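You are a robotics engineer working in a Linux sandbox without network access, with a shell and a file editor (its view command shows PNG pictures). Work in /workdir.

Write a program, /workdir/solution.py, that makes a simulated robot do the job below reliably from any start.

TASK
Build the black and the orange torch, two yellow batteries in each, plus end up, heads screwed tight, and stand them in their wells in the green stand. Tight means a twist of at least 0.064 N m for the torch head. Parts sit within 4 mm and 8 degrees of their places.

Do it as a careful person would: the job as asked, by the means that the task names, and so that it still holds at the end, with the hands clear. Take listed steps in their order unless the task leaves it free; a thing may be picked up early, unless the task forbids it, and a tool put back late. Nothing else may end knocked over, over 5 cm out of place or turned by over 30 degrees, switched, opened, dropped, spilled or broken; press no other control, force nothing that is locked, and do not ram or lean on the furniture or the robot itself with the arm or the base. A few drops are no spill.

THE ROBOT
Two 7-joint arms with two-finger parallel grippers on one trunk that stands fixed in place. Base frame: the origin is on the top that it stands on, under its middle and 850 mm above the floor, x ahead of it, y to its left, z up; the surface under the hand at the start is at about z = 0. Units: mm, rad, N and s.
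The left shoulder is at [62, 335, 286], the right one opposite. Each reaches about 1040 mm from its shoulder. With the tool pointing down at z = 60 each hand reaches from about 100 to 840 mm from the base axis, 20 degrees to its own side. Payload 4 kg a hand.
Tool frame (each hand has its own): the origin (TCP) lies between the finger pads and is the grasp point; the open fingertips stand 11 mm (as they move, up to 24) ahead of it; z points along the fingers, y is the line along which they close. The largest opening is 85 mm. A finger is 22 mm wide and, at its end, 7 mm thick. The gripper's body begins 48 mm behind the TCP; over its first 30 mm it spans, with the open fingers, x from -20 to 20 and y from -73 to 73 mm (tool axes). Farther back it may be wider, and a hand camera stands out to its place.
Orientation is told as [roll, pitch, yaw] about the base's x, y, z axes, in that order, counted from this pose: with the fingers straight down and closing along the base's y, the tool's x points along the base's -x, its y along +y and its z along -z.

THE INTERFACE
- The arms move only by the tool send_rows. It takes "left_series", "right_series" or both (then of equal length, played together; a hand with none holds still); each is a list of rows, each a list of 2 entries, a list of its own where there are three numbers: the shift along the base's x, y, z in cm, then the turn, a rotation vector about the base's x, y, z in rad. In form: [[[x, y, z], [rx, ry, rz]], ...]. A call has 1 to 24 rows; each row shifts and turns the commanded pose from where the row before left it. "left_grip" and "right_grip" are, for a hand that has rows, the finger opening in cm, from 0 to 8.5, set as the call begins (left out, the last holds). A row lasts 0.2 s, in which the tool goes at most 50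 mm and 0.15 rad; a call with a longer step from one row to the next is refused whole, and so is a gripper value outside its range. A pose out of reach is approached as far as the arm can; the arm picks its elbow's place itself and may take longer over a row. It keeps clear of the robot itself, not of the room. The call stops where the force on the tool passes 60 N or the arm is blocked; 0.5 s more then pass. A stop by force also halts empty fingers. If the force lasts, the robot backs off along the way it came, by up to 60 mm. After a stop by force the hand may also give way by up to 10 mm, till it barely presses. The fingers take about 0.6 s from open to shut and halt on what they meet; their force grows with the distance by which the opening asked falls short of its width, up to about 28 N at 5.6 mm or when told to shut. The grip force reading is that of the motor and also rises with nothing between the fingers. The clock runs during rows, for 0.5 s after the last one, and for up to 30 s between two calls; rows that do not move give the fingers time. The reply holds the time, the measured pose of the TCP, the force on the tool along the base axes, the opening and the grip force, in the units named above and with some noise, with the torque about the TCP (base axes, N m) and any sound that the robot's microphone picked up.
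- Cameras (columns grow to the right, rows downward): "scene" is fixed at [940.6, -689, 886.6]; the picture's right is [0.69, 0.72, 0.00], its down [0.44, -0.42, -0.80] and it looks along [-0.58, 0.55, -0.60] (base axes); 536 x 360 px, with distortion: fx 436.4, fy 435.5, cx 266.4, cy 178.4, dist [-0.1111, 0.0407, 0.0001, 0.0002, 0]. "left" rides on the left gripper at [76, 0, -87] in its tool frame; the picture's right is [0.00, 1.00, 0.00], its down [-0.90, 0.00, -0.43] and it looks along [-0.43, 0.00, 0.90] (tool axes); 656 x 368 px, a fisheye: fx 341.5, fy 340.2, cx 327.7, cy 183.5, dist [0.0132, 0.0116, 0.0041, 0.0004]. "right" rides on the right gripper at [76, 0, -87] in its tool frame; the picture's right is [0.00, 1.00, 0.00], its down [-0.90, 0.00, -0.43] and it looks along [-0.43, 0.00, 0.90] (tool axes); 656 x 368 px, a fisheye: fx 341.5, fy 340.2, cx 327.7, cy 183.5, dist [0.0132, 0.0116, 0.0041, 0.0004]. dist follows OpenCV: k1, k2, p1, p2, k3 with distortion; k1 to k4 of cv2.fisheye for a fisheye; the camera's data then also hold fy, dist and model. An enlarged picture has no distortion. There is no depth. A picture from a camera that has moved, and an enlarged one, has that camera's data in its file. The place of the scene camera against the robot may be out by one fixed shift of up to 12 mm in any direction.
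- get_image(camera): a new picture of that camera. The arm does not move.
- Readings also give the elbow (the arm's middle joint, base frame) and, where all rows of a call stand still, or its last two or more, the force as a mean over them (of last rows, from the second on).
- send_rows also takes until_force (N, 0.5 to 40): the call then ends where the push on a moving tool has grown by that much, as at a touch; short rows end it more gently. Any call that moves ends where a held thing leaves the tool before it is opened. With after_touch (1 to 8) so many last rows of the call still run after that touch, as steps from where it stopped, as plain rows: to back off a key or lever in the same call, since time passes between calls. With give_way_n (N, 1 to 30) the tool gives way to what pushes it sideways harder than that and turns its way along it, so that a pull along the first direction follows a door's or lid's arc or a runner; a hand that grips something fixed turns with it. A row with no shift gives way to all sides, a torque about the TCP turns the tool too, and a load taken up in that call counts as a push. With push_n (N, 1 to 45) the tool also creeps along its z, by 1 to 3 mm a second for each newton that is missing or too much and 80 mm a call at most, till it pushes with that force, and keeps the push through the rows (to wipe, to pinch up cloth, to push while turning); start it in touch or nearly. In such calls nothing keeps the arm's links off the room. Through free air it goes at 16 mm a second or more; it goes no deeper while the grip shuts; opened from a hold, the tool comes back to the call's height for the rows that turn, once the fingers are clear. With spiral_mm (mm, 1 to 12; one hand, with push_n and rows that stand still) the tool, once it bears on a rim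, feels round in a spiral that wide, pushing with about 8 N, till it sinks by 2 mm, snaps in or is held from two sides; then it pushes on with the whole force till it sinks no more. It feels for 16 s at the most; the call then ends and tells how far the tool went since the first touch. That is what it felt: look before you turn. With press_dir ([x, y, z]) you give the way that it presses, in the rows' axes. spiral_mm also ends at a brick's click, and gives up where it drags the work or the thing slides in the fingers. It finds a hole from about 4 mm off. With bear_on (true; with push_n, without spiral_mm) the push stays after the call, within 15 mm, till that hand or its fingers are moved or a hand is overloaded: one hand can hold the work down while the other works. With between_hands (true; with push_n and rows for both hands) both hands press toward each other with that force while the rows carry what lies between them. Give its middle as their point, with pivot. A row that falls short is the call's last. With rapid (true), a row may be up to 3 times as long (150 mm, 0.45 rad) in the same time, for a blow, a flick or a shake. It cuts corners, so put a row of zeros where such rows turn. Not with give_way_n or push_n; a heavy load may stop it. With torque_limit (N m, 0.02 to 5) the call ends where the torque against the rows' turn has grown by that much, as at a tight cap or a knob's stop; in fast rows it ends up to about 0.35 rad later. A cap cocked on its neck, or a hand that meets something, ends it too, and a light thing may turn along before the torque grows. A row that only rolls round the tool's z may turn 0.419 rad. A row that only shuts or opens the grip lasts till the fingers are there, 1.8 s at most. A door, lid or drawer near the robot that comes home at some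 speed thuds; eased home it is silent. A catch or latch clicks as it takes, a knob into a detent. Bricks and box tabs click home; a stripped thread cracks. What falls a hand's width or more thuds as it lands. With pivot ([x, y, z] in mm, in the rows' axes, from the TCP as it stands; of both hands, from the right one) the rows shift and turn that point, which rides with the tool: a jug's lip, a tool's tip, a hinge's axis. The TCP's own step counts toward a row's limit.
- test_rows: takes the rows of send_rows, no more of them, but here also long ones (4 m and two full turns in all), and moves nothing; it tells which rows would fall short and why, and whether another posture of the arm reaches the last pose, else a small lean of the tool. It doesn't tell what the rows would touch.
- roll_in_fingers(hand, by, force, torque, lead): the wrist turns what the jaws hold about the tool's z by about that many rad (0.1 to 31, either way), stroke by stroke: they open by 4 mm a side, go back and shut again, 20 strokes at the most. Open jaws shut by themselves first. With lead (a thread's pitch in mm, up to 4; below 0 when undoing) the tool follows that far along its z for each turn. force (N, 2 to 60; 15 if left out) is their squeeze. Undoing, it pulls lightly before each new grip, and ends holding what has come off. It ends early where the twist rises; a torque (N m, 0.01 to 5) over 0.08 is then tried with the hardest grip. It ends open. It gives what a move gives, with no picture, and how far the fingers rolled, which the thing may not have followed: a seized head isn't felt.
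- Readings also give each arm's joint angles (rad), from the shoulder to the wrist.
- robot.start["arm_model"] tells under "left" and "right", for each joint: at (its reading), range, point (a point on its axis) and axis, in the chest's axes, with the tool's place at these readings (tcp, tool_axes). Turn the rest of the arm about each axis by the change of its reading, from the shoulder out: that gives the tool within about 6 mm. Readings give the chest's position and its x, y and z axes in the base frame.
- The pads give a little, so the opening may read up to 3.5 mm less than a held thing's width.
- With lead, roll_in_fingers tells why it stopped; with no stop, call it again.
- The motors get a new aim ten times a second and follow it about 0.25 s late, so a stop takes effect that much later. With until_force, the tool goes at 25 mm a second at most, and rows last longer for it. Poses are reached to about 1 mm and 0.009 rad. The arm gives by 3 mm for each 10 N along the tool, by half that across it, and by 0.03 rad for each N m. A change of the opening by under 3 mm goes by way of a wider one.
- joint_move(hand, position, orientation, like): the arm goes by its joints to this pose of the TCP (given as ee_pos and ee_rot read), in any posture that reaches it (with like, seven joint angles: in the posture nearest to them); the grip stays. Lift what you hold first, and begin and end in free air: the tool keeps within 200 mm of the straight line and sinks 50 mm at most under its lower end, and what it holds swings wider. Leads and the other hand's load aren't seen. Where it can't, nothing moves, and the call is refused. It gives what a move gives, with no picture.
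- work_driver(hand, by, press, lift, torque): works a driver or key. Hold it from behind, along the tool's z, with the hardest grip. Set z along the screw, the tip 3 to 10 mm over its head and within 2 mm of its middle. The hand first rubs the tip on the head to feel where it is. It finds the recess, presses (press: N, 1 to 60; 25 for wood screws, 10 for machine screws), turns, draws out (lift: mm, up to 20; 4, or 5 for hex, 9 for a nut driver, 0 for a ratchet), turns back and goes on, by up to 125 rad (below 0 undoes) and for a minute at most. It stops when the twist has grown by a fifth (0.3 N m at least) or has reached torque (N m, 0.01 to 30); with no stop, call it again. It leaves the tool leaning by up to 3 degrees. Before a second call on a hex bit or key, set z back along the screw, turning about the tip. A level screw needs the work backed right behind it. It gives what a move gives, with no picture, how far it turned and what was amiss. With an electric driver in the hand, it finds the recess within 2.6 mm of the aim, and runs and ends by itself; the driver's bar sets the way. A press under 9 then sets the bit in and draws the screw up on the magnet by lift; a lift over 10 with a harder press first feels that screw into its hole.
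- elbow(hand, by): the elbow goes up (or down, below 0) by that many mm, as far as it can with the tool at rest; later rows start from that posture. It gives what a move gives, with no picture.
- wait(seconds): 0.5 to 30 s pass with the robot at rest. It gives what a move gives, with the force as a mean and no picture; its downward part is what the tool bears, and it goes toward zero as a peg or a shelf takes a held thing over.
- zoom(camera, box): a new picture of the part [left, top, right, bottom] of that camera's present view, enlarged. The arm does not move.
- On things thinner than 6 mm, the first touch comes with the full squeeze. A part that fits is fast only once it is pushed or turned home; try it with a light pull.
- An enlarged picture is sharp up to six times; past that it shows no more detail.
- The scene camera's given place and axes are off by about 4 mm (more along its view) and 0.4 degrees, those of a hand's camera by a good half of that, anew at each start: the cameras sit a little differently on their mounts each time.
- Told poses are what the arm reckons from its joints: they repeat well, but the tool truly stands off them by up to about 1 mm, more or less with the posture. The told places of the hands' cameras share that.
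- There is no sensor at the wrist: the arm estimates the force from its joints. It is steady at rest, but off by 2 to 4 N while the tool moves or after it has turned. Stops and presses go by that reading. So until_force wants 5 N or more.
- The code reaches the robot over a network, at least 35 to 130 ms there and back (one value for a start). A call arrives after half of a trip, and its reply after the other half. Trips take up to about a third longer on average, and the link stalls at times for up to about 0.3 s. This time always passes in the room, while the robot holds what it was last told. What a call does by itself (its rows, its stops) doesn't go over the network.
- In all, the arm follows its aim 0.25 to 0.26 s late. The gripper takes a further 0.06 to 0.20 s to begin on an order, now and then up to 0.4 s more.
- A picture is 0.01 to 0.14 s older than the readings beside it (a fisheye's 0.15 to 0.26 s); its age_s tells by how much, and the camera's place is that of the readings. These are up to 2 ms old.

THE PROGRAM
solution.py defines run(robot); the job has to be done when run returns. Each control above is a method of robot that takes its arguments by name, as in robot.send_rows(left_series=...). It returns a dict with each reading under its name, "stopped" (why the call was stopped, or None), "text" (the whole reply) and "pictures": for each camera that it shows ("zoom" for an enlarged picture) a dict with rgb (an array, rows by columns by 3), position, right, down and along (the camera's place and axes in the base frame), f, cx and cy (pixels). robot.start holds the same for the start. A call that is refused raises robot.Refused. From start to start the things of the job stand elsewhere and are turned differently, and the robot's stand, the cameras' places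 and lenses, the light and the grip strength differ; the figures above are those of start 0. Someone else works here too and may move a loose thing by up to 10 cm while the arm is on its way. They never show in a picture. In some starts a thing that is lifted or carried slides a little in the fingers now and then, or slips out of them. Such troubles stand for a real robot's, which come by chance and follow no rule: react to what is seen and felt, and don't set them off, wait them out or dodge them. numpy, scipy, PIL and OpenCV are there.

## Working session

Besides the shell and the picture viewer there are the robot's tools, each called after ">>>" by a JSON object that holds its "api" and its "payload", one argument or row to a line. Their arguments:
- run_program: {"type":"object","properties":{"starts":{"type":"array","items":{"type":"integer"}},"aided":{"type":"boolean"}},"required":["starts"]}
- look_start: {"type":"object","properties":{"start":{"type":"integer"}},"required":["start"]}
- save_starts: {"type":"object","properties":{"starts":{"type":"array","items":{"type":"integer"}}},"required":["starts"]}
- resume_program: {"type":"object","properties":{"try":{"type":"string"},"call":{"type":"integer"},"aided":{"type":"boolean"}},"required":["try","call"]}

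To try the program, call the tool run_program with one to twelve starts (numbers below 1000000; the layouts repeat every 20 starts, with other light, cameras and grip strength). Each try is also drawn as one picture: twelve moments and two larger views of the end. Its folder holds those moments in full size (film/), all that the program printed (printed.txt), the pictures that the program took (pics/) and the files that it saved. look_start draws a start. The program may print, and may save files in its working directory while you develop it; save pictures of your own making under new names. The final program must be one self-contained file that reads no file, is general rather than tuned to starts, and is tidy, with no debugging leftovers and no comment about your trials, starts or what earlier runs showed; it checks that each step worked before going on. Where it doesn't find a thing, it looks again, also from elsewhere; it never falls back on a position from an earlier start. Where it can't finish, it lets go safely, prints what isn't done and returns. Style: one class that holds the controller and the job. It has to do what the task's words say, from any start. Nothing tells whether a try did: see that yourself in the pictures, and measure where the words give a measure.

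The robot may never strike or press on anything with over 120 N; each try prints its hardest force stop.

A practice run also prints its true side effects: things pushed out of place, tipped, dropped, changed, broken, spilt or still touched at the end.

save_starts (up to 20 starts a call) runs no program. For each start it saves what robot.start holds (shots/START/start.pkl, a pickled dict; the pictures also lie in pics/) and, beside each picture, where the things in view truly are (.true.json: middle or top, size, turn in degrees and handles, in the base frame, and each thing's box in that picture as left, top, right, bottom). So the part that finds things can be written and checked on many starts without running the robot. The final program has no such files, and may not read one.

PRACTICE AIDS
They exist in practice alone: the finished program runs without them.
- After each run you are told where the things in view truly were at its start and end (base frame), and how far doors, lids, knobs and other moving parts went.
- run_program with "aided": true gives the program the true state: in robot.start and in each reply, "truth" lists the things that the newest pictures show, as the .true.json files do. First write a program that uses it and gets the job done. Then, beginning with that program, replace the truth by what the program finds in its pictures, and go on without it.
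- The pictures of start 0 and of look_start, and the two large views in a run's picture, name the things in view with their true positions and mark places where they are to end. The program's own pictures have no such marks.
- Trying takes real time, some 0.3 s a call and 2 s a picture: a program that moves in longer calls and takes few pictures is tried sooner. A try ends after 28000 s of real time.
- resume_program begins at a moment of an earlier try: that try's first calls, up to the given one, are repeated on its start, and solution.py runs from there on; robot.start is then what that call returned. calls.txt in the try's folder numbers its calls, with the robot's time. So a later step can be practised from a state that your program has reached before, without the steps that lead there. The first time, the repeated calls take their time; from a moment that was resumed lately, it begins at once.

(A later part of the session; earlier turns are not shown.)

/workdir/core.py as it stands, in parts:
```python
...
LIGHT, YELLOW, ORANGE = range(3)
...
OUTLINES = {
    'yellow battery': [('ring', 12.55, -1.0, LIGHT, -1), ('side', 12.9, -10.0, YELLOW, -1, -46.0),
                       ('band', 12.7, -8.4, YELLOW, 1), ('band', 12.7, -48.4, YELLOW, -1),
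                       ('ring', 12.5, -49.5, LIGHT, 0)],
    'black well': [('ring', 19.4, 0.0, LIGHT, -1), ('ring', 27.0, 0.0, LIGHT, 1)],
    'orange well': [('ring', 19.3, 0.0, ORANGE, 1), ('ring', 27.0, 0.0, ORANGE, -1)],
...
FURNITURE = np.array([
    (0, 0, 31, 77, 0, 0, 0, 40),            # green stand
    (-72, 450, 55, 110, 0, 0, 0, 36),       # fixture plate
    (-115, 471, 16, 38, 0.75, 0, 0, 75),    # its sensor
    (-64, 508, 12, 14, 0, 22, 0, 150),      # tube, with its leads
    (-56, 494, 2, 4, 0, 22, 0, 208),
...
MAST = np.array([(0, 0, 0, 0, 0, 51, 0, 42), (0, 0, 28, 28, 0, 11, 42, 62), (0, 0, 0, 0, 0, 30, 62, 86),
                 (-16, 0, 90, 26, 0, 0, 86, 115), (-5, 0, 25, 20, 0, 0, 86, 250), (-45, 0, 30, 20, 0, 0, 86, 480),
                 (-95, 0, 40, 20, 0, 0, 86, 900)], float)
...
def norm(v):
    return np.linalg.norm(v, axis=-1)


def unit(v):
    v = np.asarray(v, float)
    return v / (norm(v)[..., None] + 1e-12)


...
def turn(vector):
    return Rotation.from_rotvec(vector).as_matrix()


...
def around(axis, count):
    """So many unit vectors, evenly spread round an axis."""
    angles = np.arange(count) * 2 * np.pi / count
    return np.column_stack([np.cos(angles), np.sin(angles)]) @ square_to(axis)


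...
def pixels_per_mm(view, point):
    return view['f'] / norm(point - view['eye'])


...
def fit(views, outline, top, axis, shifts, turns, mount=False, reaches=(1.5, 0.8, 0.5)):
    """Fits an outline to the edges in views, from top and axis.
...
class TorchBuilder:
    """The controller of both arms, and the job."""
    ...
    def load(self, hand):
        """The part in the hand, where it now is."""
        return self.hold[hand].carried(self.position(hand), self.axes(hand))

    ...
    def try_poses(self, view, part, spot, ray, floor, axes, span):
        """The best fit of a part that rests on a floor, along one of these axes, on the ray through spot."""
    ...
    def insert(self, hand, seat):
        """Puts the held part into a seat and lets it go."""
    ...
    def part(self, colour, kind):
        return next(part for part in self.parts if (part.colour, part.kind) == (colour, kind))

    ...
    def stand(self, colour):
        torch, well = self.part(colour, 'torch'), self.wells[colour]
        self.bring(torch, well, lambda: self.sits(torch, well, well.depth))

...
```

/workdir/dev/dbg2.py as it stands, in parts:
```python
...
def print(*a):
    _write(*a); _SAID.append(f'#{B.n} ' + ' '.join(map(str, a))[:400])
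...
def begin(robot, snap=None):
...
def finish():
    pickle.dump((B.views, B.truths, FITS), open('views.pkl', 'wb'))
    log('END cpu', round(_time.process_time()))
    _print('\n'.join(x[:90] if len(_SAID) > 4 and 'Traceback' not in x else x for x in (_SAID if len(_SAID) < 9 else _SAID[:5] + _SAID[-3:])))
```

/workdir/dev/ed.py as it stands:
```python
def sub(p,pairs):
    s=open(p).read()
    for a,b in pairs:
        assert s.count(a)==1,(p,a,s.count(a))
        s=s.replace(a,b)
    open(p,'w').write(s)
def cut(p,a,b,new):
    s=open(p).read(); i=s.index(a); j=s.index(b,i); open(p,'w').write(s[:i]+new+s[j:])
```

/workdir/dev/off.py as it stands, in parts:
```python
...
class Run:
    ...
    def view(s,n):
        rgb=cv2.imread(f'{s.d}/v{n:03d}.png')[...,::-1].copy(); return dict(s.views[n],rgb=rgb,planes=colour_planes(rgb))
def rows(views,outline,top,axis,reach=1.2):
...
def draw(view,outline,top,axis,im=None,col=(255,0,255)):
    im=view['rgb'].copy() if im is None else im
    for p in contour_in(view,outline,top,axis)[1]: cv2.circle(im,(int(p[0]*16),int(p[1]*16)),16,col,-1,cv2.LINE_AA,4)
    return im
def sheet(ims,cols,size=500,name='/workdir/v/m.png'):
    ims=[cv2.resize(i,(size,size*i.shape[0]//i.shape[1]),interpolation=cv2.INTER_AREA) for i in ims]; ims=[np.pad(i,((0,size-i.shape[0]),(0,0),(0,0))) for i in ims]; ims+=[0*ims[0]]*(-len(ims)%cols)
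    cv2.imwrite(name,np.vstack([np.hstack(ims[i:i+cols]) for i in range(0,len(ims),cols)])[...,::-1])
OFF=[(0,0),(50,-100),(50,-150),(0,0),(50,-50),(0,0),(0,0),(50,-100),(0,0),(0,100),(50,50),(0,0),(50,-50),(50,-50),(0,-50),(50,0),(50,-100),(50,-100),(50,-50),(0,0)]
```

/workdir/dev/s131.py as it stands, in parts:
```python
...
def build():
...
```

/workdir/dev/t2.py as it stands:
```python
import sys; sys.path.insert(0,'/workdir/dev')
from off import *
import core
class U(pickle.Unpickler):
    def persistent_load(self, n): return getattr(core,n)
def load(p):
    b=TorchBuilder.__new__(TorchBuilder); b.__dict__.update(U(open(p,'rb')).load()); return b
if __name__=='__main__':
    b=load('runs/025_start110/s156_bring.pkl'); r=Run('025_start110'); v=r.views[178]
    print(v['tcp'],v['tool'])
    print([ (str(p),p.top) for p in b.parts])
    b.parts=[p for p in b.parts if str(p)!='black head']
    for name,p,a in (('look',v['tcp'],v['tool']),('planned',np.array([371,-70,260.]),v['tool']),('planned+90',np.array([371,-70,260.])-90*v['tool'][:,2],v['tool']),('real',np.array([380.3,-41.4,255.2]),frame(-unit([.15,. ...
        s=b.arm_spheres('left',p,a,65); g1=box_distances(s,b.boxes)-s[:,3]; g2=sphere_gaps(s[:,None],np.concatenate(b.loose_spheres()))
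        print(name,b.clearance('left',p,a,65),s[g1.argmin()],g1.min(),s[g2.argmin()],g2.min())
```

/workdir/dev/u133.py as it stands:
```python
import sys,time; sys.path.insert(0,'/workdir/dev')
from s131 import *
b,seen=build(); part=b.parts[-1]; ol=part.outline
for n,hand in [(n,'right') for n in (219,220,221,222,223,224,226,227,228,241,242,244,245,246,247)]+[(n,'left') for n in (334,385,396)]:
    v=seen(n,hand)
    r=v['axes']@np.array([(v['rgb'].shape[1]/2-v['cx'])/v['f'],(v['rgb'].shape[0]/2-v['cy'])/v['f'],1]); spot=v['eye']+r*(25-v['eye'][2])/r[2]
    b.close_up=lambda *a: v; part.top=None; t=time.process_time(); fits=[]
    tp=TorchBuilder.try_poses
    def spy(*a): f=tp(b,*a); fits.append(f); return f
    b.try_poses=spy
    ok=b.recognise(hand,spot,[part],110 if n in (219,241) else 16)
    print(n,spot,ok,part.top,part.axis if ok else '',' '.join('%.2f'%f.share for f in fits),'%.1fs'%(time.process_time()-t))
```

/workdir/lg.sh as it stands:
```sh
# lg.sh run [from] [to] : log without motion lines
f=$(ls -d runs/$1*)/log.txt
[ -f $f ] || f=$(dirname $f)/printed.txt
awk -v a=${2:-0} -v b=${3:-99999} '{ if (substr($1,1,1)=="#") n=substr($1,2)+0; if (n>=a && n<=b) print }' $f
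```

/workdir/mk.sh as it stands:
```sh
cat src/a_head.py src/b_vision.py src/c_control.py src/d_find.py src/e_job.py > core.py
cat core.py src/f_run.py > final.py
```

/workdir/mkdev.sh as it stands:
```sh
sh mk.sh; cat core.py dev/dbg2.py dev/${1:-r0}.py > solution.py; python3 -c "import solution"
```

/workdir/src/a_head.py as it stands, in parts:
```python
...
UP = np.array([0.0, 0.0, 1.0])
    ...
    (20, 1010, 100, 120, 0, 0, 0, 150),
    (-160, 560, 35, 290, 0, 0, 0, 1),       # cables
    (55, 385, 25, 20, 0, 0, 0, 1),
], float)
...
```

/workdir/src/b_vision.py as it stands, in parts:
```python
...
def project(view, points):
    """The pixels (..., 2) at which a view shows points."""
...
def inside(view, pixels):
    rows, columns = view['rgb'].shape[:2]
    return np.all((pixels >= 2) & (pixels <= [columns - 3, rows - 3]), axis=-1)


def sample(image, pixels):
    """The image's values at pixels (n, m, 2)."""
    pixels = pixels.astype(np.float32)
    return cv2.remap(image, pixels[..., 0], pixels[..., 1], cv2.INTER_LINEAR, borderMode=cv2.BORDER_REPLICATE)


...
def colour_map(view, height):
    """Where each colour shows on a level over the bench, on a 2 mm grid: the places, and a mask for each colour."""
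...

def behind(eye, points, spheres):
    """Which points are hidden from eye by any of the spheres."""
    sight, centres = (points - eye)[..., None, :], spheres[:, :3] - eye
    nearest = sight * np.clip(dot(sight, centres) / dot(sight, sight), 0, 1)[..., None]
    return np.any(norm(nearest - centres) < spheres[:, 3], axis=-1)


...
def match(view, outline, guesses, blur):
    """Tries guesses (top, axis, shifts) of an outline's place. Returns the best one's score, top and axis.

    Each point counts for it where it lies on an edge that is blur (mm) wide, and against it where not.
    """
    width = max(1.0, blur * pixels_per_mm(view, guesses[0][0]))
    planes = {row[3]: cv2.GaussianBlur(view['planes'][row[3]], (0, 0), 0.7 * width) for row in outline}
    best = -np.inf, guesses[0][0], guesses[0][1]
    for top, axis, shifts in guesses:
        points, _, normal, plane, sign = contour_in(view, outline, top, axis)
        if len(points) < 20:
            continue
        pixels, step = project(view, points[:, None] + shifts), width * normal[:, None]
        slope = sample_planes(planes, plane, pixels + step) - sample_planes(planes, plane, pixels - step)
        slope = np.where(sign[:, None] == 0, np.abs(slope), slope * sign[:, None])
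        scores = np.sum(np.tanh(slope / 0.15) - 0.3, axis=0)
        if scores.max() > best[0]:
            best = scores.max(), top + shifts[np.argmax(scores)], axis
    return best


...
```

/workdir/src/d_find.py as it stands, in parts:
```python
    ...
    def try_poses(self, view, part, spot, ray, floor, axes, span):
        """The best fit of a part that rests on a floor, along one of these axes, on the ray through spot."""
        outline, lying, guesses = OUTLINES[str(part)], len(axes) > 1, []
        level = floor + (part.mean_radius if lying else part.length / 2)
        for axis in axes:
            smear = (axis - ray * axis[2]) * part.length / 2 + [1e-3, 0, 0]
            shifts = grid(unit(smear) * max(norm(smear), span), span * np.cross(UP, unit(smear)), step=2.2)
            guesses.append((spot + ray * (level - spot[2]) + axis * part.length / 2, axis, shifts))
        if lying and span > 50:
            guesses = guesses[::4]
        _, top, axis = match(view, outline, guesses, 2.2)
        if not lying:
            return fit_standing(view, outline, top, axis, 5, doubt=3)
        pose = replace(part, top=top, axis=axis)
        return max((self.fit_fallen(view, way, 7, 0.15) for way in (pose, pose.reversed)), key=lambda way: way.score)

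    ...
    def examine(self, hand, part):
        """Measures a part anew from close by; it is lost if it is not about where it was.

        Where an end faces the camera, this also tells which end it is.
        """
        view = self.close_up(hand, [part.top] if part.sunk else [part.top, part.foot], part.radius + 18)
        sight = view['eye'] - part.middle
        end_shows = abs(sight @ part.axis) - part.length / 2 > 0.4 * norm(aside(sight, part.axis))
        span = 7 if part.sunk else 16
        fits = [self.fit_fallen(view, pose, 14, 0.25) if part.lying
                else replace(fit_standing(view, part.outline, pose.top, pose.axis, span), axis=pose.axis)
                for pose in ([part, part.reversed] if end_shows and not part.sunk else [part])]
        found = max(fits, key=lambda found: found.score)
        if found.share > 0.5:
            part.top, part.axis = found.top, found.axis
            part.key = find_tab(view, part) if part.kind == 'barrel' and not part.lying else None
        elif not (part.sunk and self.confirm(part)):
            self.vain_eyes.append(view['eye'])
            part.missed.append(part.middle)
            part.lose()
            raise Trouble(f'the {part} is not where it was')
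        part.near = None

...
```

View /workdir/v/m.png

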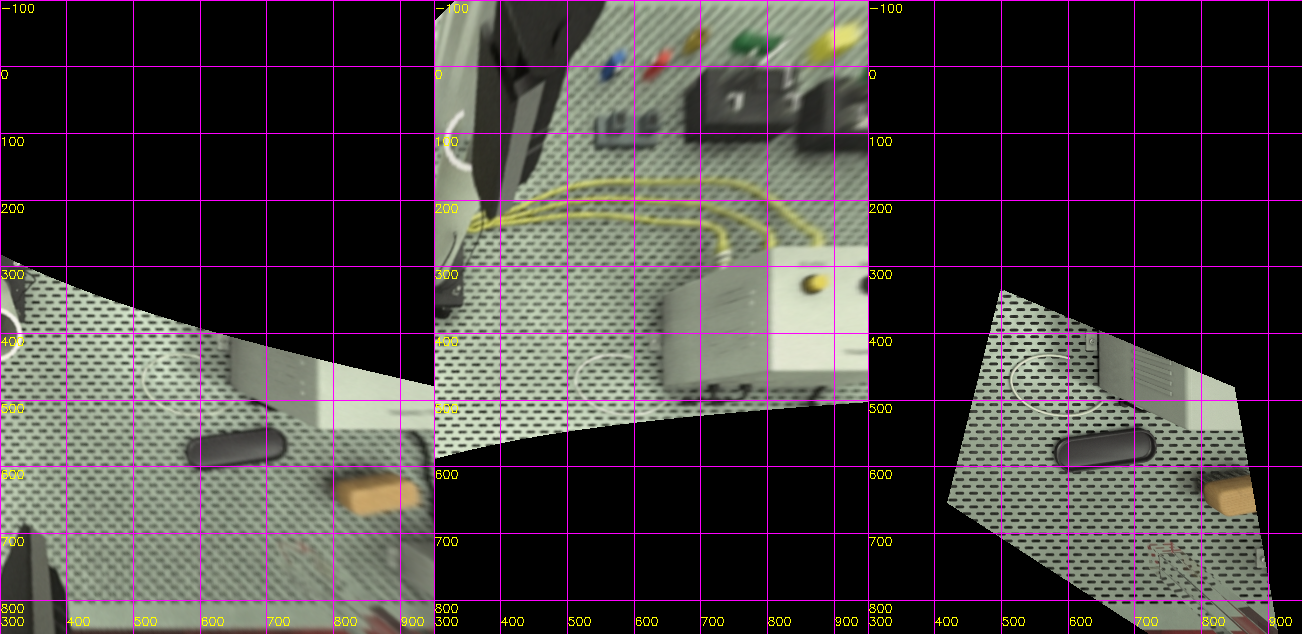

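```bash
cd /workdir && cat > /tmp/e.py <<'EOF'
import sys; sys.path.insert(0,'/workdir/dev')
from ed import *
sub('src/a_head.py',[("""    (-160, 560, 35, 290, 0, 0, 0, 1),       # cables
""","""    (-300, 815, 22, 45, 0, 0, 0, 70),       # post holder
    (177, 879, 2, 52, 0.14, 22, 0, 21),     # parts dish
    (-160, 560, 35, 290, 0, 0, 0, 1),       # cables
""")])
sub('src/b_vision.py',[("""def behind(eye, points, spheres):
""",'''def dark_bodied(view, part, guesses):
    """The guesses (top, axis, shifts) of a lying part's place, with only the shifts at which its body shows dark."""
    places, masks = colour_map(view, guesses[0][0][2])
    dark, kept = masks['black'].astype(np.float32), []
    for top, axis, shifts in guesses:
        along, off = np.meshgrid(np.linspace(0.1, 0.9, 12) * part.length, np.array([-0.6, 0.6]) * part.least_radius)
        body = top - np.outer(along, axis) + np.outer(off, np.cross(UP, axis))
        good = sample(dark, (body + shifts[:, None] - places[0, 0])[..., 1::-1] / 2).mean(axis=1) > 0.7
        if good.any():
            kept.append((top, axis, shifts[good]))
    return kept


def behind(eye, points, spheres):
''')])
sub('src/d_find.py',[("""        if lying and span > 50:
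            guesses = guesses[::4]
""","""        if lying and part.colour == 'black':
            guesses = dark_bodied(view, part, guesses[::2 if span > 50 else 1]) or guesses[:1]
""")])
EOF
python3 /tmp/e.py && sh mk.sh && python3 dev/u133.py && python3 - <<'EOF'
import sys; sys.path.insert(0,'/workdir/dev')
from off import *
ims=[]
for k in range(20):
    class R: start=pickle.load(open(f'/workdir/shots/{k}/start.pkl','rb'))
    v=TorchBuilder(R).camera['scene']
    x,y=np.meshgrid(np.arange(-120.,120,1.5),np.arange(-120.,120,1.5),indexing='ij'); P=np.dstack([x+572+OFF[k][0],y+654+OFF[k][1],0*x+3]); px=project(v,P)
    ims.append(np.ascontiguousarray(sample(v['rgb'],px)*inside(v,px)[...,None].astype(np.uint8)))
sheet(ims,10,120)
EOF
```

```text
219 [461.45 176.09  25.  ] False None  0.29 0.27 0.33 0.24 0.28 0.43 5.0s
220 [375.36 206.92  25.  ] True [506.96 134.48  18.49] [ 0.83 -0.56  0.02] 0.27 0.25 0.28 0.23 0.63 0.48 6.6s
221 [474.4  125.21  25.  ] False None  0.34 0.33 0.44 3.1s
222 [409.46 190.28  25.  ] True [507.23 134.54  18.6 ] [ 0.83 -0.56  0.02] 0.30 0.34 0.66 3.3s
223 [545.42 628.43  25.  ] False None  0.26 0.34 0.48 3.9s
224 [537.21 659.02  25.  ] False None  0.30 0.35 0.38 4.0s
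226 [436.85 147.34  25.  ] False None  0.37 0.45 0.31 2.7s
227 [474.14 158.47  25.  ] True [507.14 134.39  18.53] [ 0.83 -0.56  0.01] 0.37 0.45 0.64 2.7s
228 [506.88 131.97  25.  ] True [506.49 134.57  21.98] [ 0.82 -0.57  0.11] 0.33 0.39 0.76 2.6s
241 [363.45 296.59  25.  ] False None  0.27 0.21 0.25 0.24 0.43 0.51 5.9s
242 [448.49 177.09  25.  ] False None  0.34 0.25 0.46 2.8s
244 [523.97 135.84  25.  ] False None  0.23 0.24 0.41 2.6s
245 [414.44 205.32  25.  ] True [499.02 134.39  19.03] [ 0.82 -0.57 -0.02] 0.34 0.27 0.59 2.8s
246 [484.71 156.55  25.  ] False None  0.29 0.29 0.47 2.7s
247 [ 78.26 631.34  25.  ] False None  0.28 0.46 0.41 0.5s
334 [ 43.24 271.56  25.  ] False None  0.20 0.35 0.35 0.5s
385 [  8.22 181.23  25.  ] False None  0.28 0.35 0.43 3.5s
396 [-155.56  108.27   25.  ] True [-129.78   96.45   19.05] [ 1.   -0.01  0.  ] 0.35 0.36 0.67 0.5s
```

View /workdir/v/m.png

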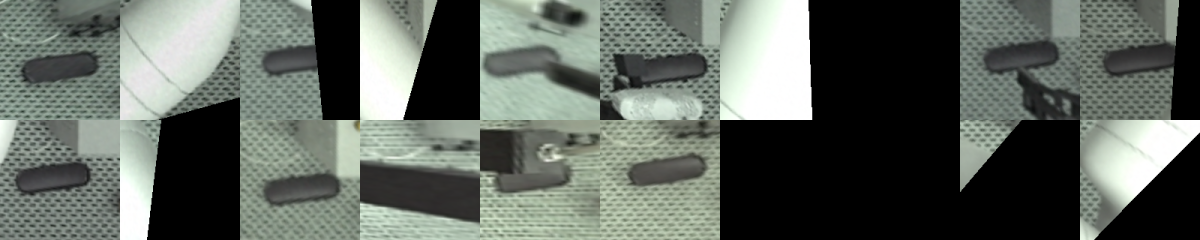

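```bash
cd /workdir && cat > dev/u135.py <<'EOF'
import sys,time; sys.path.insert(0,'/workdir/dev')
from s131 import *
b,seen=build(); part=b.parts[-1]; ol=part.outline
db=core.dark_bodied
def unslot(view,point,w):
    size=2*int(w/2*pixels_per_mm(view,point))+1
    light=cv2.morphologyEx(view['planes'][LIGHT],cv2.MORPH_CLOSE,cv2.getStructuringElement(cv2.MORPH_ELLIPSE,(size,size)))
    return dict(view,planes=[light,*view['planes'][1:]])
ims=[]
for n,hand in [(n,'right') for n in (219,220,221,222,226,227,228,241,242,244,245,246,223,224,247)]+[(n,'left') for n in (334,385,396)]:
    v=seen(n,hand)
    r=v['axes']@np.array([(v['rgb'].shape[1]/2-v['cx'])/v['f'],(v['rgb'].shape[0]/2-v['cy'])/v['f'],1]); spot=v['eye']+r*(25-v['eye'][2])/r[2]
    ray=(v['eye']-spot)/(v['eye']-spot)[2]; s=''
    for w,dark,span in ((0,1,30),(6,0,16),(6,1,30),(8,1,30)):
        u=unslot(v,spot,w) if w else v; core.dark_bodied=db if dark else (lambda v,p,g:g)
        f=b.try_poses(u,part,spot,ray,0.,around(UP,96),110 if n in(219,241) else span)
        s+=' | %.2f %s'%(f.share,'OK ' if norm((f.top-[503,135,0])[:2])<8 else '-- ')
    print(n,s)
    if n in (227,245,242): im=cv2.normalize(u['planes'][0],None,0,255,cv2.NORM_MINMAX).astype(np.uint8); ims.append(draw(u,ol,f.top,f.axis,cv2.merge([im]*3)))
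sheet(ims,3,400)
EOF
python3 dev/u135.py
```

```text
219  | 0.28 --  | 0.69 OK  | 0.69 OK  | 0.69 OK 
220  | 0.63 OK  | 0.65 OK  | 0.65 OK  | 0.74 OK 
221  | 0.57 OK  | 0.63 OK  | 0.64 OK  | 0.69 OK 
222  | 0.66 OK  | 0.64 OK  | 0.64 OK  | 0.66 OK 
226  | 0.62 OK  | 0.37 --  | 0.65 OK  | 0.79 OK 
227  | 0.64 OK  | 0.62 OK  | 0.62 OK  | 0.77 OK 
228  | 0.76 OK  | 0.74 OK  | 0.74 OK  | 0.75 OK 
241  | 0.43 --  | 0.44 --  | 0.33 --  | 0.28 -- 
242  | 0.46 --  | 0.57 OK  | 0.57 OK  | 0.43 -- 
244  | 0.41 --  | 0.27 --  | 0.46 --  | 0.35 OK 
245  | 0.59 OK  | 0.54 OK  | 0.54 OK  | 0.49 -- 
246  | 0.47 --  | 0.54 OK  | 0.54 OK  | 0.43 -- 
223  | 0.48 --  | 0.62 --  | 0.42 --  | 0.36 -- 
224  | 0.38 --  | 0.48 --  | 0.37 --  | 0.31 -- 
247  | 0.41 --  | 0.43 --  | 0.35 --  | 0.31 -- 
334  | 0.39 --  | 0.10 --  | 0.09 --  | 0.06 -- 
385  | 0.41 --  | 0.18 --  | 0.13 --  | 0.11 -- 
396  | 0.67 --  | 0.68 --  | 0.68 --  | 0.69 -- 
```

View /workdir/v/m.png

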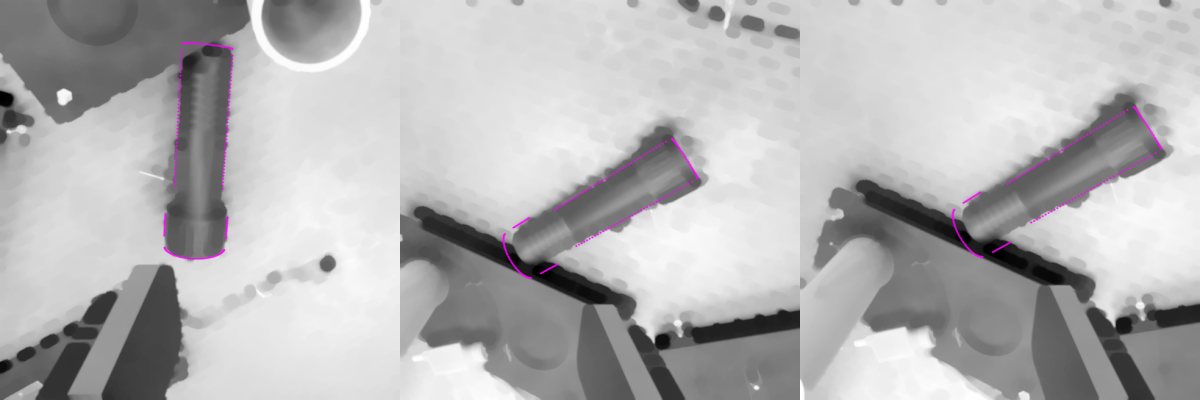

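```bash
cd /workdir && cat > /tmp/e.py <<'EOF'
import sys; sys.path.insert(0,'/workdir/dev')
from ed import *
cut('src/b_vision.py',"def dark_bodied(","def behind(",'''def unslotted(view, point):
    """The view, with planes for a rough match in which the bench's dark slots round a point are filled in."""
    size = 2 * int(3 * pixels_per_mm(view, point)) + 1
    disc = cv2.getStructuringElement(cv2.MORPH_ELLIPSE, (size, size))
    return dict(view, rough=[cv2.morphologyEx(view['planes'][LIGHT], cv2.MORPH_CLOSE, disc), *view['planes'][1:]])


''')
sub('src/b_vision.py',[("cv2.GaussianBlur(view['planes'][row[3]], (0, 0), 0.7 * width)","cv2.GaussianBlur(view.get('rough', view['planes'])[row[3]], (0, 0), 0.7 * width)")])
sub('src/d_find.py',[("""        if lying and part.colour == 'black':
            guesses = dark_bodied(view, part, guesses[::2 if span > 50 else 1]) or guesses[:1]
""","""        if lying and span > 50:
            guesses = guesses[::4]
        if lying and part.colour == 'black':
            view = unslotted(view, spot)
"""),
("""        span = 7 if part.sunk else 16
""","""        span = 7 if part.sunk else 16
        if part.lying and part.colour == 'black':
            view = unslotted(view, part.middle)
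""")])
EOF
python3 /tmp/e.py && sh mk.sh && python3 dev/u133.py
```

```text
219 [461.45 176.09  25.  ] True [506.29 135.47  18.94] [ 0.83 -0.55  0.01] 0.29 0.27 0.33 0.24 0.57 0.41 10.8s
220 [375.36 206.92  25.  ] True [507.21 134.93  18.69] [ 0.83 -0.56  0.02] 0.27 0.25 0.28 0.23 0.63 0.46 7.2s
221 [474.4  125.21  25.  ] True [507.02 134.56  18.6 ] [ 0.83 -0.56  0.01] 0.34 0.33 0.64 3.7s
222 [409.46 190.28  25.  ] True [507.23 134.54  18.6 ] [ 0.83 -0.56  0.02] 0.30 0.34 0.66 3.8s
223 [545.42 628.43  25.  ] True [554.04 716.02  18.94] [-0.15  0.99  0.01] 0.26 0.34 0.71 4.7s
224 [537.21 659.02  25.  ] True [555.97 701.99  18.77] [-0.14  0.99 -0.  ] 0.30 0.35 0.55 4.7s
226 [436.85 147.34  25.  ] False None  0.37 0.45 0.49 3.6s
227 [474.14 158.47  25.  ] True [506.98 134.55  18.57] [ 0.83 -0.56  0.01] 0.37 0.45 0.65 3.6s
228 [506.88 131.97  25.  ] True [501.86 137.06  32.48] [ 0.8  -0.56  0.19] 0.33 0.39 0.83 3.5s
241 [363.45 296.59  25.  ] True [386.46 162.55  18.77] [ 0.01 -1.    0.01] 0.27 0.21 0.25 0.24 0.56 0.34 10.6s
242 [448.49 177.09  25.  ] True [379.57 218.52  19.1 ] [-0.81  0.58  0.  ] 0.34 0.25 0.58 4.1s
244 [523.97 135.84  25.  ] False None  0.23 0.24 0.24 1.6s
245 [414.44 205.32  25.  ] True [379.13 217.98  19.09] [-0.82  0.57 -0.  ] 0.34 0.27 0.55 4.0s
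246 [484.71 156.55  25.  ] True [379.58 218.65  19.14] [-0.81  0.58 -0.  ] 0.29 0.29 0.55 3.9s
247 [ 78.26 631.34  25.  ] False None  0.28 0.46 0.50 1.7s
334 [ 43.24 271.56  25.  ] False None  0.20 0.35 0.25 1.7s
385 [  8.22 181.23  25.  ] False None  0.28 0.35 0.46 5.1s
396 [-155.56  108.27   25.  ] True [-129.78   96.71   19.11] [ 1. -0.  0.] 0.35 0.36 0.68 1.7s
```

```bash
cd /workdir && cat > dev/r3.py <<'EOF'
def run(robot):
    b = begin(robot, '/workdir/dev/s131.pkl')
    try:
        old = b.boxes[len(MAST)]; boxes = FURNITURE + [0, 0, 0, 0, old[4], 0, 0, 0]
        boxes[:, :2] = old[:2] + boxes[:, :2] @ turn(old[4] * UP)[:2, :2].T
        b.boxes = np.vstack([MAST, boxes])
        robot.start['arm_model'] = pickle.load(open('/workdir/shots/131/start.pkl', 'rb'))['arm_model']
        b.stand('black')
        print('ok')
    except Exception:
        print(traceback.format_exc())
    finish()
EOF
sh mkdev.sh r3
```

```text
(no output)
```

>>> {"api": "resume_program", "payload": {
  "try": "027_start131",
  "call": 185
}}

```text
start 131: the program ran to its end; ended at 3904 s after 920 calls; force stops 0; side effects: none; picture: runs/029_start131/film.png
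truly, at the start (base frame, mm): torch barrel middle [338.0, 270.0, 162.0], turned -81.0 degrees; long life battery middle [326.0, -116.0, 25.0], turned 35.0 degrees; long life battery middle [83.0, -102.0, 25.0], turned -178.0 degrees; torch barrel middle [205.0, 28.0, 61.0], turned 143.0 degrees; long life battery middle [210.0, 198.0, 25.0], turned -113.0 degrees; long life battery middle [208.0, 114.0, 25.0], turned 5.0 degrees; torch head middle [323.0, 177.0, 51.0], turned -90.0 degrees; torch head middle [214.0, -84.0, 15.0], turned -60.0 degrees; black torch switch middle [320.0, 265.0, 181.0], slid to -0.0 (shut 0.0, open 7.0); optical fibre middle [372.0, 274.0, 97.0]; optical fibre middle [309.0, 309.0, 106.0]; optical fibre middle [350.0, 48.0, 60.0]; sprung fixture plate middle [324.0, 245.0, 57.0], slid to -0.0 (shut 0.0, open 4.0); orange torch switch middle [216.0, 43.0, 79.0], slid to 0.0 (shut 0.0, open 7.0); torch head middle [500.0, -308.0, 135.0], turned -82.0 degrees; torch bulb middle [565.0, -43.0, 40.0], turned 160.0 degrees
truly, at the end (base frame, mm): torch barrel middle [433.0, 183.0, 23.0], turned -106.0 degrees; long life battery middle [326.0, -116.0, 25.0], turned 35.0 degrees; long life battery middle [83.0, -102.0, 25.0], turned -178.0 degrees; torch barrel middle [205.0, 28.0, 61.0], turned 143.0 degrees; torch head middle [487.0, 146.0, 29.0], turned -120.0 degrees; torch head middle [214.0, -84.0, 15.0], turned -60.0 degrees; banana plug middle [458.0, 147.0, 6.0], turned -51.0 degrees; optical fibre middle [372.0, 274.0, 97.0]; black test lead middle [586.0, 106.0, 8.0]; sprung fixture plate middle [324.0, 245.0, 57.0], slid to -0.0 (shut 0.0, open 4.0); torch bulb middle [565.0, -43.0, 40.0], turned 160.0 degrees; optical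 fibre middle [309.0, 309.0, 106.0]; orange torch switch middle [216.0, 43.0, 79.0], slid to 0.0 (shut 0.0, open 7.0); tester contact slider middle [230.0, -477.0, 40.0], slid to 30.0 (shut 0.0, open 30.0); battery test button middle [192.0, -470.0, 26.0], slid to -0.0 (shut 0.0, open 3.0); torch head middle [500.0, -438.0, 135.0], turned -87.0 degrees
truly, parts that move: black torch switch slides from 0 (shut) to 7 (open) mm: -0 at the start, -0 to -0 on the way, 0 at the end; sprung fixture plate slides from 0 (shut) to 4 (open) mm: -0 at the start, -0 to -0 on the way, -0 at the end; orange torch switch slides from 0 (shut) to 7 (open) mm: 0 at the start, 0 to 0 on the way, 0 at the end; blue torch switch slides from 0 (shut) to 7 (open) mm: 0 at the start, 0 to 0 on the way, 0 at the end; red torch switch slides from 0 (shut) to 7 (open) mm: 0 at the start, 0 to 0 on the way, 0 at the end; tester contact slider slides from 0 (shut) to 30 (open) mm: 30 at the start, 30 to 30 on the way, 30 at the end; battery test button slides from 0 (shut) to 3 (open) mm: -0 at the start, -0 to -0 on the way, -0 at the end; green torch switch slides from 0 (shut) to 7 (open) mm: 0 at the start, 0 to 0 on the way, 0 at the end
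#6 the black torch is not where it was
#36 the black torch is not where it was
#47 the black torch is not where it was
#59 the black torch is not where it was
#71 the black torch is not where it was
#915 the black torch is not where it was
#920 the black torch is not where it was
#920 Traceback (most recent call last):
  File "solution.py", line 2065, in run
    b.stand('black')
    ~~~~~~~^^^^^^^^^
  File "solution.py", line 2030, in f
    r = inner(self, *a, **k)
  File "solution.py", line 1916, in stand
    self.bring(torch, well, lambda: self.sits(torch, well, well.depth))
    ~~~~~~~~~~^^^^^^^^^^^^^^^^^^^^^^^^^^^^^^^^^^^^^^^^^^^^^^^^^^^^^^^^^
  File "solution.py", line 203
```

```bash
cd /workdir && sh lg.sh 029_start131 0 75 | grep -v "send \|join \|>>" | cut -c1-150 | head -70; grep -c "examine " runs/029_start131/log.txt;  grep -A3 " examine " runs/029_start131/log.txt | grep fit | cut -c1-130 | head -50
```

```text
#0 t279 stand black
#0 t279  bring <black torch None [0. 0. 1.]> <seat black well [ 394.84 -182.92   39.99]> .
#0 t279   pick <black torch None [0. 0. 1.]> <seat black well [ 394.84 -182.92   39.99]>
#0 t279    search [<black torch None [0. 0. 1.]>]
#1 t279     recognise right [345. 262.  45.] [<black torch None [0. 0. 1.]>] 110
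#2 t279       fit black torch top [502.19 136.7   26.59] axis [ 0.82 -0.56  0.09] share 0.55 n 177
#2 t279      = False
#2 t279     recognise right [400. 206.  25.] [<black torch None [0. 0. 1.]>] 16
#3 t279       fit black torch top [506.55 134.29  18.65] axis [ 0.82 -0.56  0.01] share 0.61 n 175
#3 t279       fit black torch top [502.14 136.69  28.45] axis [ 0.82 -0.56  0.12] share 0.65 n 176
#3 t279      = True
#3 t279    examine_end <black torch [506.55 134.29  18.65] [ 0.83 -0.56  0.01]>
#5 t301     examine right <black torch [506.55 134.29  18.65] [ 0.83 -0.56  0.01]>
#6 t301       fit black torch top [519.19 131.38  18.61] axis [ 0.85 -0.53  0.03] share 0.48 n 177
#6 t301       fit black torch top [505.39 134.9   27.63] axis [ 0.81 -0.57  0.15] share 0.51 n 181
#6 t301       fit black torch top [383.67 207.68  16.62] axis [-0.9   0.45 -0.02] share 0.21 n 269
the black torch is not where it was
#6 t301   pick <black torch None [ 0.83 -0.56  0.01]> <seat black well [ 394.84 -182.92   39.99]>
#6 t301    search [<black torch None [ 0.83 -0.56  0.01]>]
#7 t301     recognise right [345. 262.  45.] [<black torch None [ 0.83 -0.56  0.01]>] 110
#8 t301      = False
#8 t301     recognise right [492. 134.  25.] [<black torch None [ 0.83 -0.56  0.01]>] 16
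#9 t301       fit black torch top [504.92 134.69  27.34] axis [ 0.81 -0.57  0.12] share 0.49 n 181
#9 t301      = False
#9 t301     recognise right [464. 146.  25.] [<black torch None [ 0.83 -0.56  0.01]>] 16
#10 t301      = False
#10 t301     recognise right [422. 172.  25.] [<black torch None [ 0.83 -0.56  0.01]>] 16
#11 t301      = False
#11 t301     recognise right [394. 194.  25.] [<black torch None [ 0.83 -0.56  0.01]>] 16
#12 t301      = False
#12 t301     recognise right [520. 124.  25.] [<black torch None [ 0.83 -0.56  0.01]>] 16
#13 t301      = False
#13 t301     recognise right [496. 162.  25.] [<black torch None [ 0.83 -0.56  0.01]>] 16
#14 t301       fit black torch top [505.72 134.57  27.24] axis [ 0.81 -0.57  0.13] share 0.50 n 181
#14 t301      = False
#18 t354     recognise right [345. 262.  45.] [<black torch None [ 0.83 -0.56  0.01]>] 110
#19 t354       fit black torch top [349.14 383.38  36.17] axis [ 0. -0. -1.] share 0.54 n 61
#19 t354      = False
#19 t354     recognise right [400. 188.  25.] [<black torch None [ 0.83 -0.56  0.01]>] 16
#20 t354       fit black torch top [424.74 173.73  -0.11] axis [ 0. -0. -1.] share 0.56 n 63
#20 t354       fit black torch top [399.99 174.9   35.74] axis [-0.  0. -1.] share 0.57 n 63
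#20 t354       fit black torch top [395.43 175.42  15.07] axis [-0.79 -0.06 -0.61] share 0.73 n 77
#20 t354       fit black torch top [550.28 182.98  18.93] axis [ 0.99  0.17 -0.  ] share 0.47 n 47
#20 t354       fit black torch top [396.48 156.18  17.82] axis [-0.92 -0.03 -0.4 ] share 0.73 n 75
#20 t354       fit black torch top [525.38 179.4   54.91] axis [ 0.99  0.14 -0.  ] share 0.45 n 42
#20 t354      = False
#24 t381     recognise right [345. 262.  45.] [<black torch None [ 0.83 -0.56  0.01]>] 110
#25 t381      = False
#25 t381     recognise right [434. 192.  25.] [<black torch None [ 0.83 -0.56  0.01]>] 16
#26 t381       fit black torch top [376.3  219.74  18.85] axis [-0.81  0.58  0.  ] share 0.53 n 187
#26 t381       fit black torch top [390.49 210.54  16.58] axis [-0.75  0.42 -0.51] share 0.51 n 177
#26 t381       fit black torch top [492.23 137.81  18.65] axis [ 0.82 -0.58  0.01] share 0.48 n 190
#26 t381       fit black torch top [493.29 137.43  18.79] axis [ 0.81 -0.58 -0.08] share 0.50 n 188
#26 t381      = True
#26 t381    examine_end <black torch [376.3  219.74  18.85] [-0.81  0.58  0.  ]>
#33 t416     examine left <black torch [376.3  219.74  18.85] [-0.81  0.58  0.  ]>
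#34 t416       fit black torch top [386.6  205.37  19.04] axis [-0.85  0.52 -0.01] share 0.45 n 176
#34 t416       fit black torch top [395.4  199.49  18.4 ] axis [-0.84  0.5  -0.2 ] share 0.48 n 172
#34 t416       fit black torch top [495.5  139.28  18.52] axis [ 0.84 -0.54 -0.  ] share 0.59 n 269
#34 t416       fit black torch top [496.29 138.9   18.96] axis [ 0.84 -0.53 -0.05] share 0.52 n 269
#34 t416      key None
#34 t416    plan_grasp <black torch [495.5  139.28  18.52] [ 0.84 -0.54 -0.  ]> <seat black well [ 394.84 -182.92   39.99]>
#34 t416     = <grasp left [493.53 140.55  27.27] z[-0.42  0.27 -0.86] x[ 0.73 -0.47 -0.5 ] o62.6 True>
#35 t421    examine left <black torch [495.5  139.28  18.52] [ 0.84 -0.54 -0.  ]>
#36 t421       fit black torch top [493.55 145.74  18.66] axis [ 0.95 -0.3  -0.01] share 0.43 n 270
#36 t421       fit black torch top [493.79 145.4   19.05] axis [ 0.95 -0.31 -0.01] share 0.43 n 270
#36 t421       fit black torch top [389.34 206.43  19.67] axis [-0.8   0.6   0.02] share 0.34 n 171
#36 t421       fit black torch top [398.46 199.48  24.83] axis [-0.8   0.59  0.08] share 0.37 n 174
the black torch is not where it was
#36 t421   pick <black torch None [ 0.84 -0.54 -0.  ]> <seat black well [ 394.84 -182.92   39.99]>
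29
#6 t301       fit black torch top [519.19 131.38  18.61] axis [ 0.85 -0.53  0.03] share 0.48 n 177
#6 t301       fit black torch top [505.39 134.9   27.63] axis [ 0.81 -0.57  0.15] share 0.51 n 181
#6 t301       fit black torch top [383.67 207.68  16.62] axis [-0.9   0.45 -0.02] share 0.21 n 269
#34 t416       fit black torch top [386.6  205.37  19.04] axis [-0.85  0.52 -0.01] share 0.45 n 176
#34 t416       fit black torch top [395.4  199.49  18.4 ] axis [-0.84  0.5  -0.2 ] share 0.48 n 172
#34 t416       fit black torch top [495.5  139.28  18.52] axis [ 0.84 -0.54 -0.  ] share 0.59 n 269
#36 t421       fit black torch top [493.55 145.74  18.66] axis [ 0.95 -0.3  -0.01] share 0.43 n 270
#36 t421       fit black torch top [493.79 145.4   19.05] axis [ 0.95 -0.31 -0.01] share 0.43 n 270
#36 t421       fit black torch top [389.34 206.43  19.67] axis [-0.8   0.6   0.02] share 0.34 n 171
#47 t485       fit black torch top [ 67.72 594.8   18.72] axis [-0.88  0.48 -0.02] share 0.24 n 174
#47 t485       fit black torch top [217.49 493.76  20.78] axis [ 0.85 -0.52  0.02] share 0.27 n 271
#47 t485       fit black torch top [214.83 494.5    5.32] axis [ 0.18 -0.19 -0.96] share 0.32 n 141
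#59 t541       fit black torch top [487.34 137.6   18.8 ] axis [ 0.74 -0.68  0.02] share 0.32 n 270
#59 t541       fit black torch top [500.17 129.74  18.25] axis [ 0.56 -0.79 -0.26] share 0.41 n 190
#59 t541       fit black torch top [390.24 210.9   17.1 ] axis [-0.87  0.49  0.  ] share 0.39 n 179
#71 t589       fit black torch top [384.57  92.99  18.75] axis [-0.51  0.86  0.01] share 0.18 n 269
#71 t589       fit black torch top [484.63 -29.46  17.63] axis [ 0.81 -0.59 -0.01] share 0.19 n 176
#131 t799       fit black torch top [213.52  34.45  18.65] axis [-0.52 -0.86 -0.01] share 0.28 n 179
#131 t799       fit black torch top [212.63  20.24  20.55] axis [-0.46 -0.89  0.03] share 0.21 n 157
#131 t799       fit black torch top [282.74 149.59  20.02] axis [0.5  0.87 0.01] share 0.19 n 270
#179 t973       fit black torch top [241.45  46.54   0.03] axis [ 0. -0. -1.] share 0.21 n 124
#179 t973       fit black torch top [236.31  41.17 142.02] axis [-0.  0.  1.] share 0.26 n 263
#229 t1160       fit black torch top [518.57 462.67  18.89] axis [-0.04  1.    0.02] share 0.22 n 269
#229 t1160       fit black torch top [514.03 323.45  18.23] axis [ 0.01 -1.    0.03] share 0.41 n 179
#234 t1181       fit black torch top [511.63 122.6   19.21] axis [ 0.8  -0.6   0.02] share 0.57 n 179
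#234 t1181       fit black torch top [502.96 136.77  30.29] axis [ 0.83 -0.53  0.16] share 0.66 n 183
#234 t1181       fit black torch top [398.5  213.49  17.21] axis [-0.75  0.67 -0.02] share 0.45 n 271
#238 t1191       fit black torch top [519.82 109.42  19.41] axis [ 0.81 -0.59  0.02] share 0.29 n 270
#238 t1191       fit black torch top [558.34  84.3    8.15] axis [ 0.34 -0.26 -0.91] share 0.31 n 58
#238 t1191       fit black torch top [390.56 211.89  15.95] axis [-0.86  0.51 -0.02] share 0.26 n 169
#250 t1252       fit black torch top [ 86.82 593.69  18.53] axis [-0.72  0.69 -0.02] share 0.25 n 176
#250 t1252       fit black torch top [197.16 520.9   21.19] axis [ 0.95 -0.29  0.02] share 0.25 n 270
#250 t1252       fit black torch top [203.77 529.85  18.52] axis [ 0.97  0.01 -0.25] share 0.37 n 152
#305 t1458       fit black torch top [597.41 152.12  18.98] axis [-0.06 -1.   -0.02] share 0.26 n 270
#305 t1458       fit black torch top [626.92 293.96  19.64] axis [0.3  0.95 0.  ] share 0.25 n 177
#389 t1810       fit black torch top [351.88  12.33 168.98] axis [0. 0. 1.] share 0.29 n 263
#389 t1810       fit black torch top [356.7   -1.84  26.97] axis [ 0. -0. -1.] share 0.25 n 138
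#401 t1848       fit black torch top [ 313.7  -221.12   18.91] axis [ 1.    0.03 -0.02] share 0.35 n 179
#401 t1848       fit black torch top [ 292.84 -221.98   17.93] axis [ 0.98 -0.03 -0.19] share 0.52 n 174
#401 t1848       fit black torch top [ 192.72 -237.48   21.42] axis [-1.   -0.09  0.01] share 0.27 n 268
#410 t1901       fit black torch top [535.06 144.37  19.11] axis [ 0.91 -0.43 -0.01] share 0.27 n 269
#410 t1901       fit black torch top [564.31 130.98  17.05] axis [ 0.83 -0.37 -0.41] share 0.30 n 186
#410 t1901       fit black torch top [396.7  211.72  20.27] axis [-0.85  0.53  0.01] share 0.46 n 177
#441 t2068       fit black torch top [405.8  302.29  18.92] axis [ 0.58 -0.82 -0.01] share 0.21 n 269
#441 t2068       fit black torch top [328.03 411.09  20.35] axis [-0.81  0.59  0.01] share 0.26 n 176
#441 t2068       fit black torch top [403.58 352.1  125.83] axis [-0.44  0.36  0.82] share 0.25 n 125
#549 t2476       fit black torch top [437.43 250.93  18.74] axis [-1.    0.04  0.03] share 0.32 n 179
#549 t2476       fit black torch top [573.21 238.27  14.6 ] axis [ 0.99  0.15 -0.03] share 0.22 n 269
#608 t2738       fit black torch top [ 369.49 -225.83   19.13] axis [ 1.    0.03 -0.01] share 0.37 n 177
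#608 t2738       fit black torch top [ 365.14 -224.71   22.86] axis [1.   0.05 0.05] share 0.40 n 179
```

```bash
cd /workdir && cat > dev/u136.py <<'EOF'
import sys; sys.path.insert(0,'/workdir/dev')
from off import *
r=Run('029_start131'); ol=OUTLINES['black torch']
head=np.array([487,146,29.]); bar=np.array([433,183,23.]); ax=unit(head-bar); top=head+15*ax
if __name__=='__main__':
    ims=[]
    for n in (6,34,36,59,234,238):
        v=r.view(n)
        t=fit([v],ol,top,ax,np.diag([2,2,2]),np.array([0.02*UP,0.02*np.cross(UP,ax)]),reaches=(2.5,1.5,0.8,0.5))
        print(n,'%.2f'%t.share,t.count,t.top,t.axis,'dist %.0f'%norm(v['eye']-top)); print('   ',rows([v],ol,t.top,t.axis,2))
        ims.append(draw(v,ol,t.top,t.axis))
    sheet(ims,3,480)
EOF
python3 dev/u136.py
```

```text
6 0.51 179 [499.27 136.79  31.29] [ 0.83 -0.55  0.09] dist 323
    near18.7@-0.1: n0  | ring18.75@-1.2: n0  | end21.2@0.0: n43 +0.22 ±0.85 s0.30 | side21.6@-8.0: n20 +0.13 ±0.17 s0.24 | side16.4@-45.0: n80 -0.04 ±0.43 s0.13 | end16.3@-142.0: n36 -0.04 ±1.02 s0.00
34 0.70 267 [499.9  134.95  31.68] [ 0.83 -0.56  0.08] dist 226
    near18.7@-0.1: n37 +0.01 ±0.12 s0.35 | ring18.75@-1.2: n45 +0.01 ±0.12 s0.40 | end21.2@0.0: n48 -0.17 ±0.29 s0.29 | side21.6@-8.0: n24 +0.18 ±0.24 s0.21 | side16.4@-45.0: n80 -0.35 ±0.71 s0.10 | end16.3@-142.0: n33 +0.48 ±0.59 s0.04
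36 0.70 266 [499.34 136.39  32.68] [ 0.82 -0.56  0.08] dist 148
    near18.7@-0.1: n37 +0.10 ±0.00 s0.33 | ring18.75@-1.2: n47 +0.10 ±0.10 s0.36 | end21.2@0.0: n51 -0.10 ±0.20 s0.28 | side21.6@-8.0: n20 -0.10 ±0.10 s0.22 | side16.4@-45.0: n80 +0.10 ±0.80 s0.06 | end16.3@-142.0: n31 +0.40 ±0.40 s0.34
59 0.70 269 [498.97 135.05  32.07] [ 0.82 -0.56  0.09] dist 237
    near18.7@-0.1: n37 -0.03 ±0.12 s0.29 | ring18.75@-1.2: n45 -0.03 ±0.12 s0.36 | end21.2@0.0: n48 -0.09 ±0.29 s0.47 | side21.6@-8.0: n26 +0.09 ±0.12 s0.12 | side16.4@-45.0: n80 -0.03 ±0.75 s0.10 | end16.3@-142.0: n33 +1.01 ±0.58 s0.04
234 0.70 181 [502.25 136.75  29.05] [ 0.82 -0.56  0.11] dist 309
    near18.7@-0.1: n0  | ring18.75@-1.2: n0  | end21.2@0.0: n43 +0.14 ±0.33 s0.30 | side21.6@-8.0: n22 -0.02 ±0.74 s0.22 | side16.4@-45.0: n80 -0.19 ±0.33 s0.12 | end16.3@-142.0: n36 -0.02 ±0.58 s0.23
238 0.70 264 [498.48 135.78  31.98] [ 0.83 -0.55  0.08] dist 166
    near18.7@-0.1: n37 -0.01 ±0.11 s0.32 | ring18.75@-1.2: n47 -0.01 ±0.11 s0.37 | end21.2@0.0: n51 -0.23 ±0.22 s0.25 | side21.6@-8.0: n18 +0.21 ±0.17 s0.23 | side16.4@-45.0: n80 +0.21 ±1.00 s0.05 | end16.3@-142.0: n31 +0.43 ±0.44 s0.33
```

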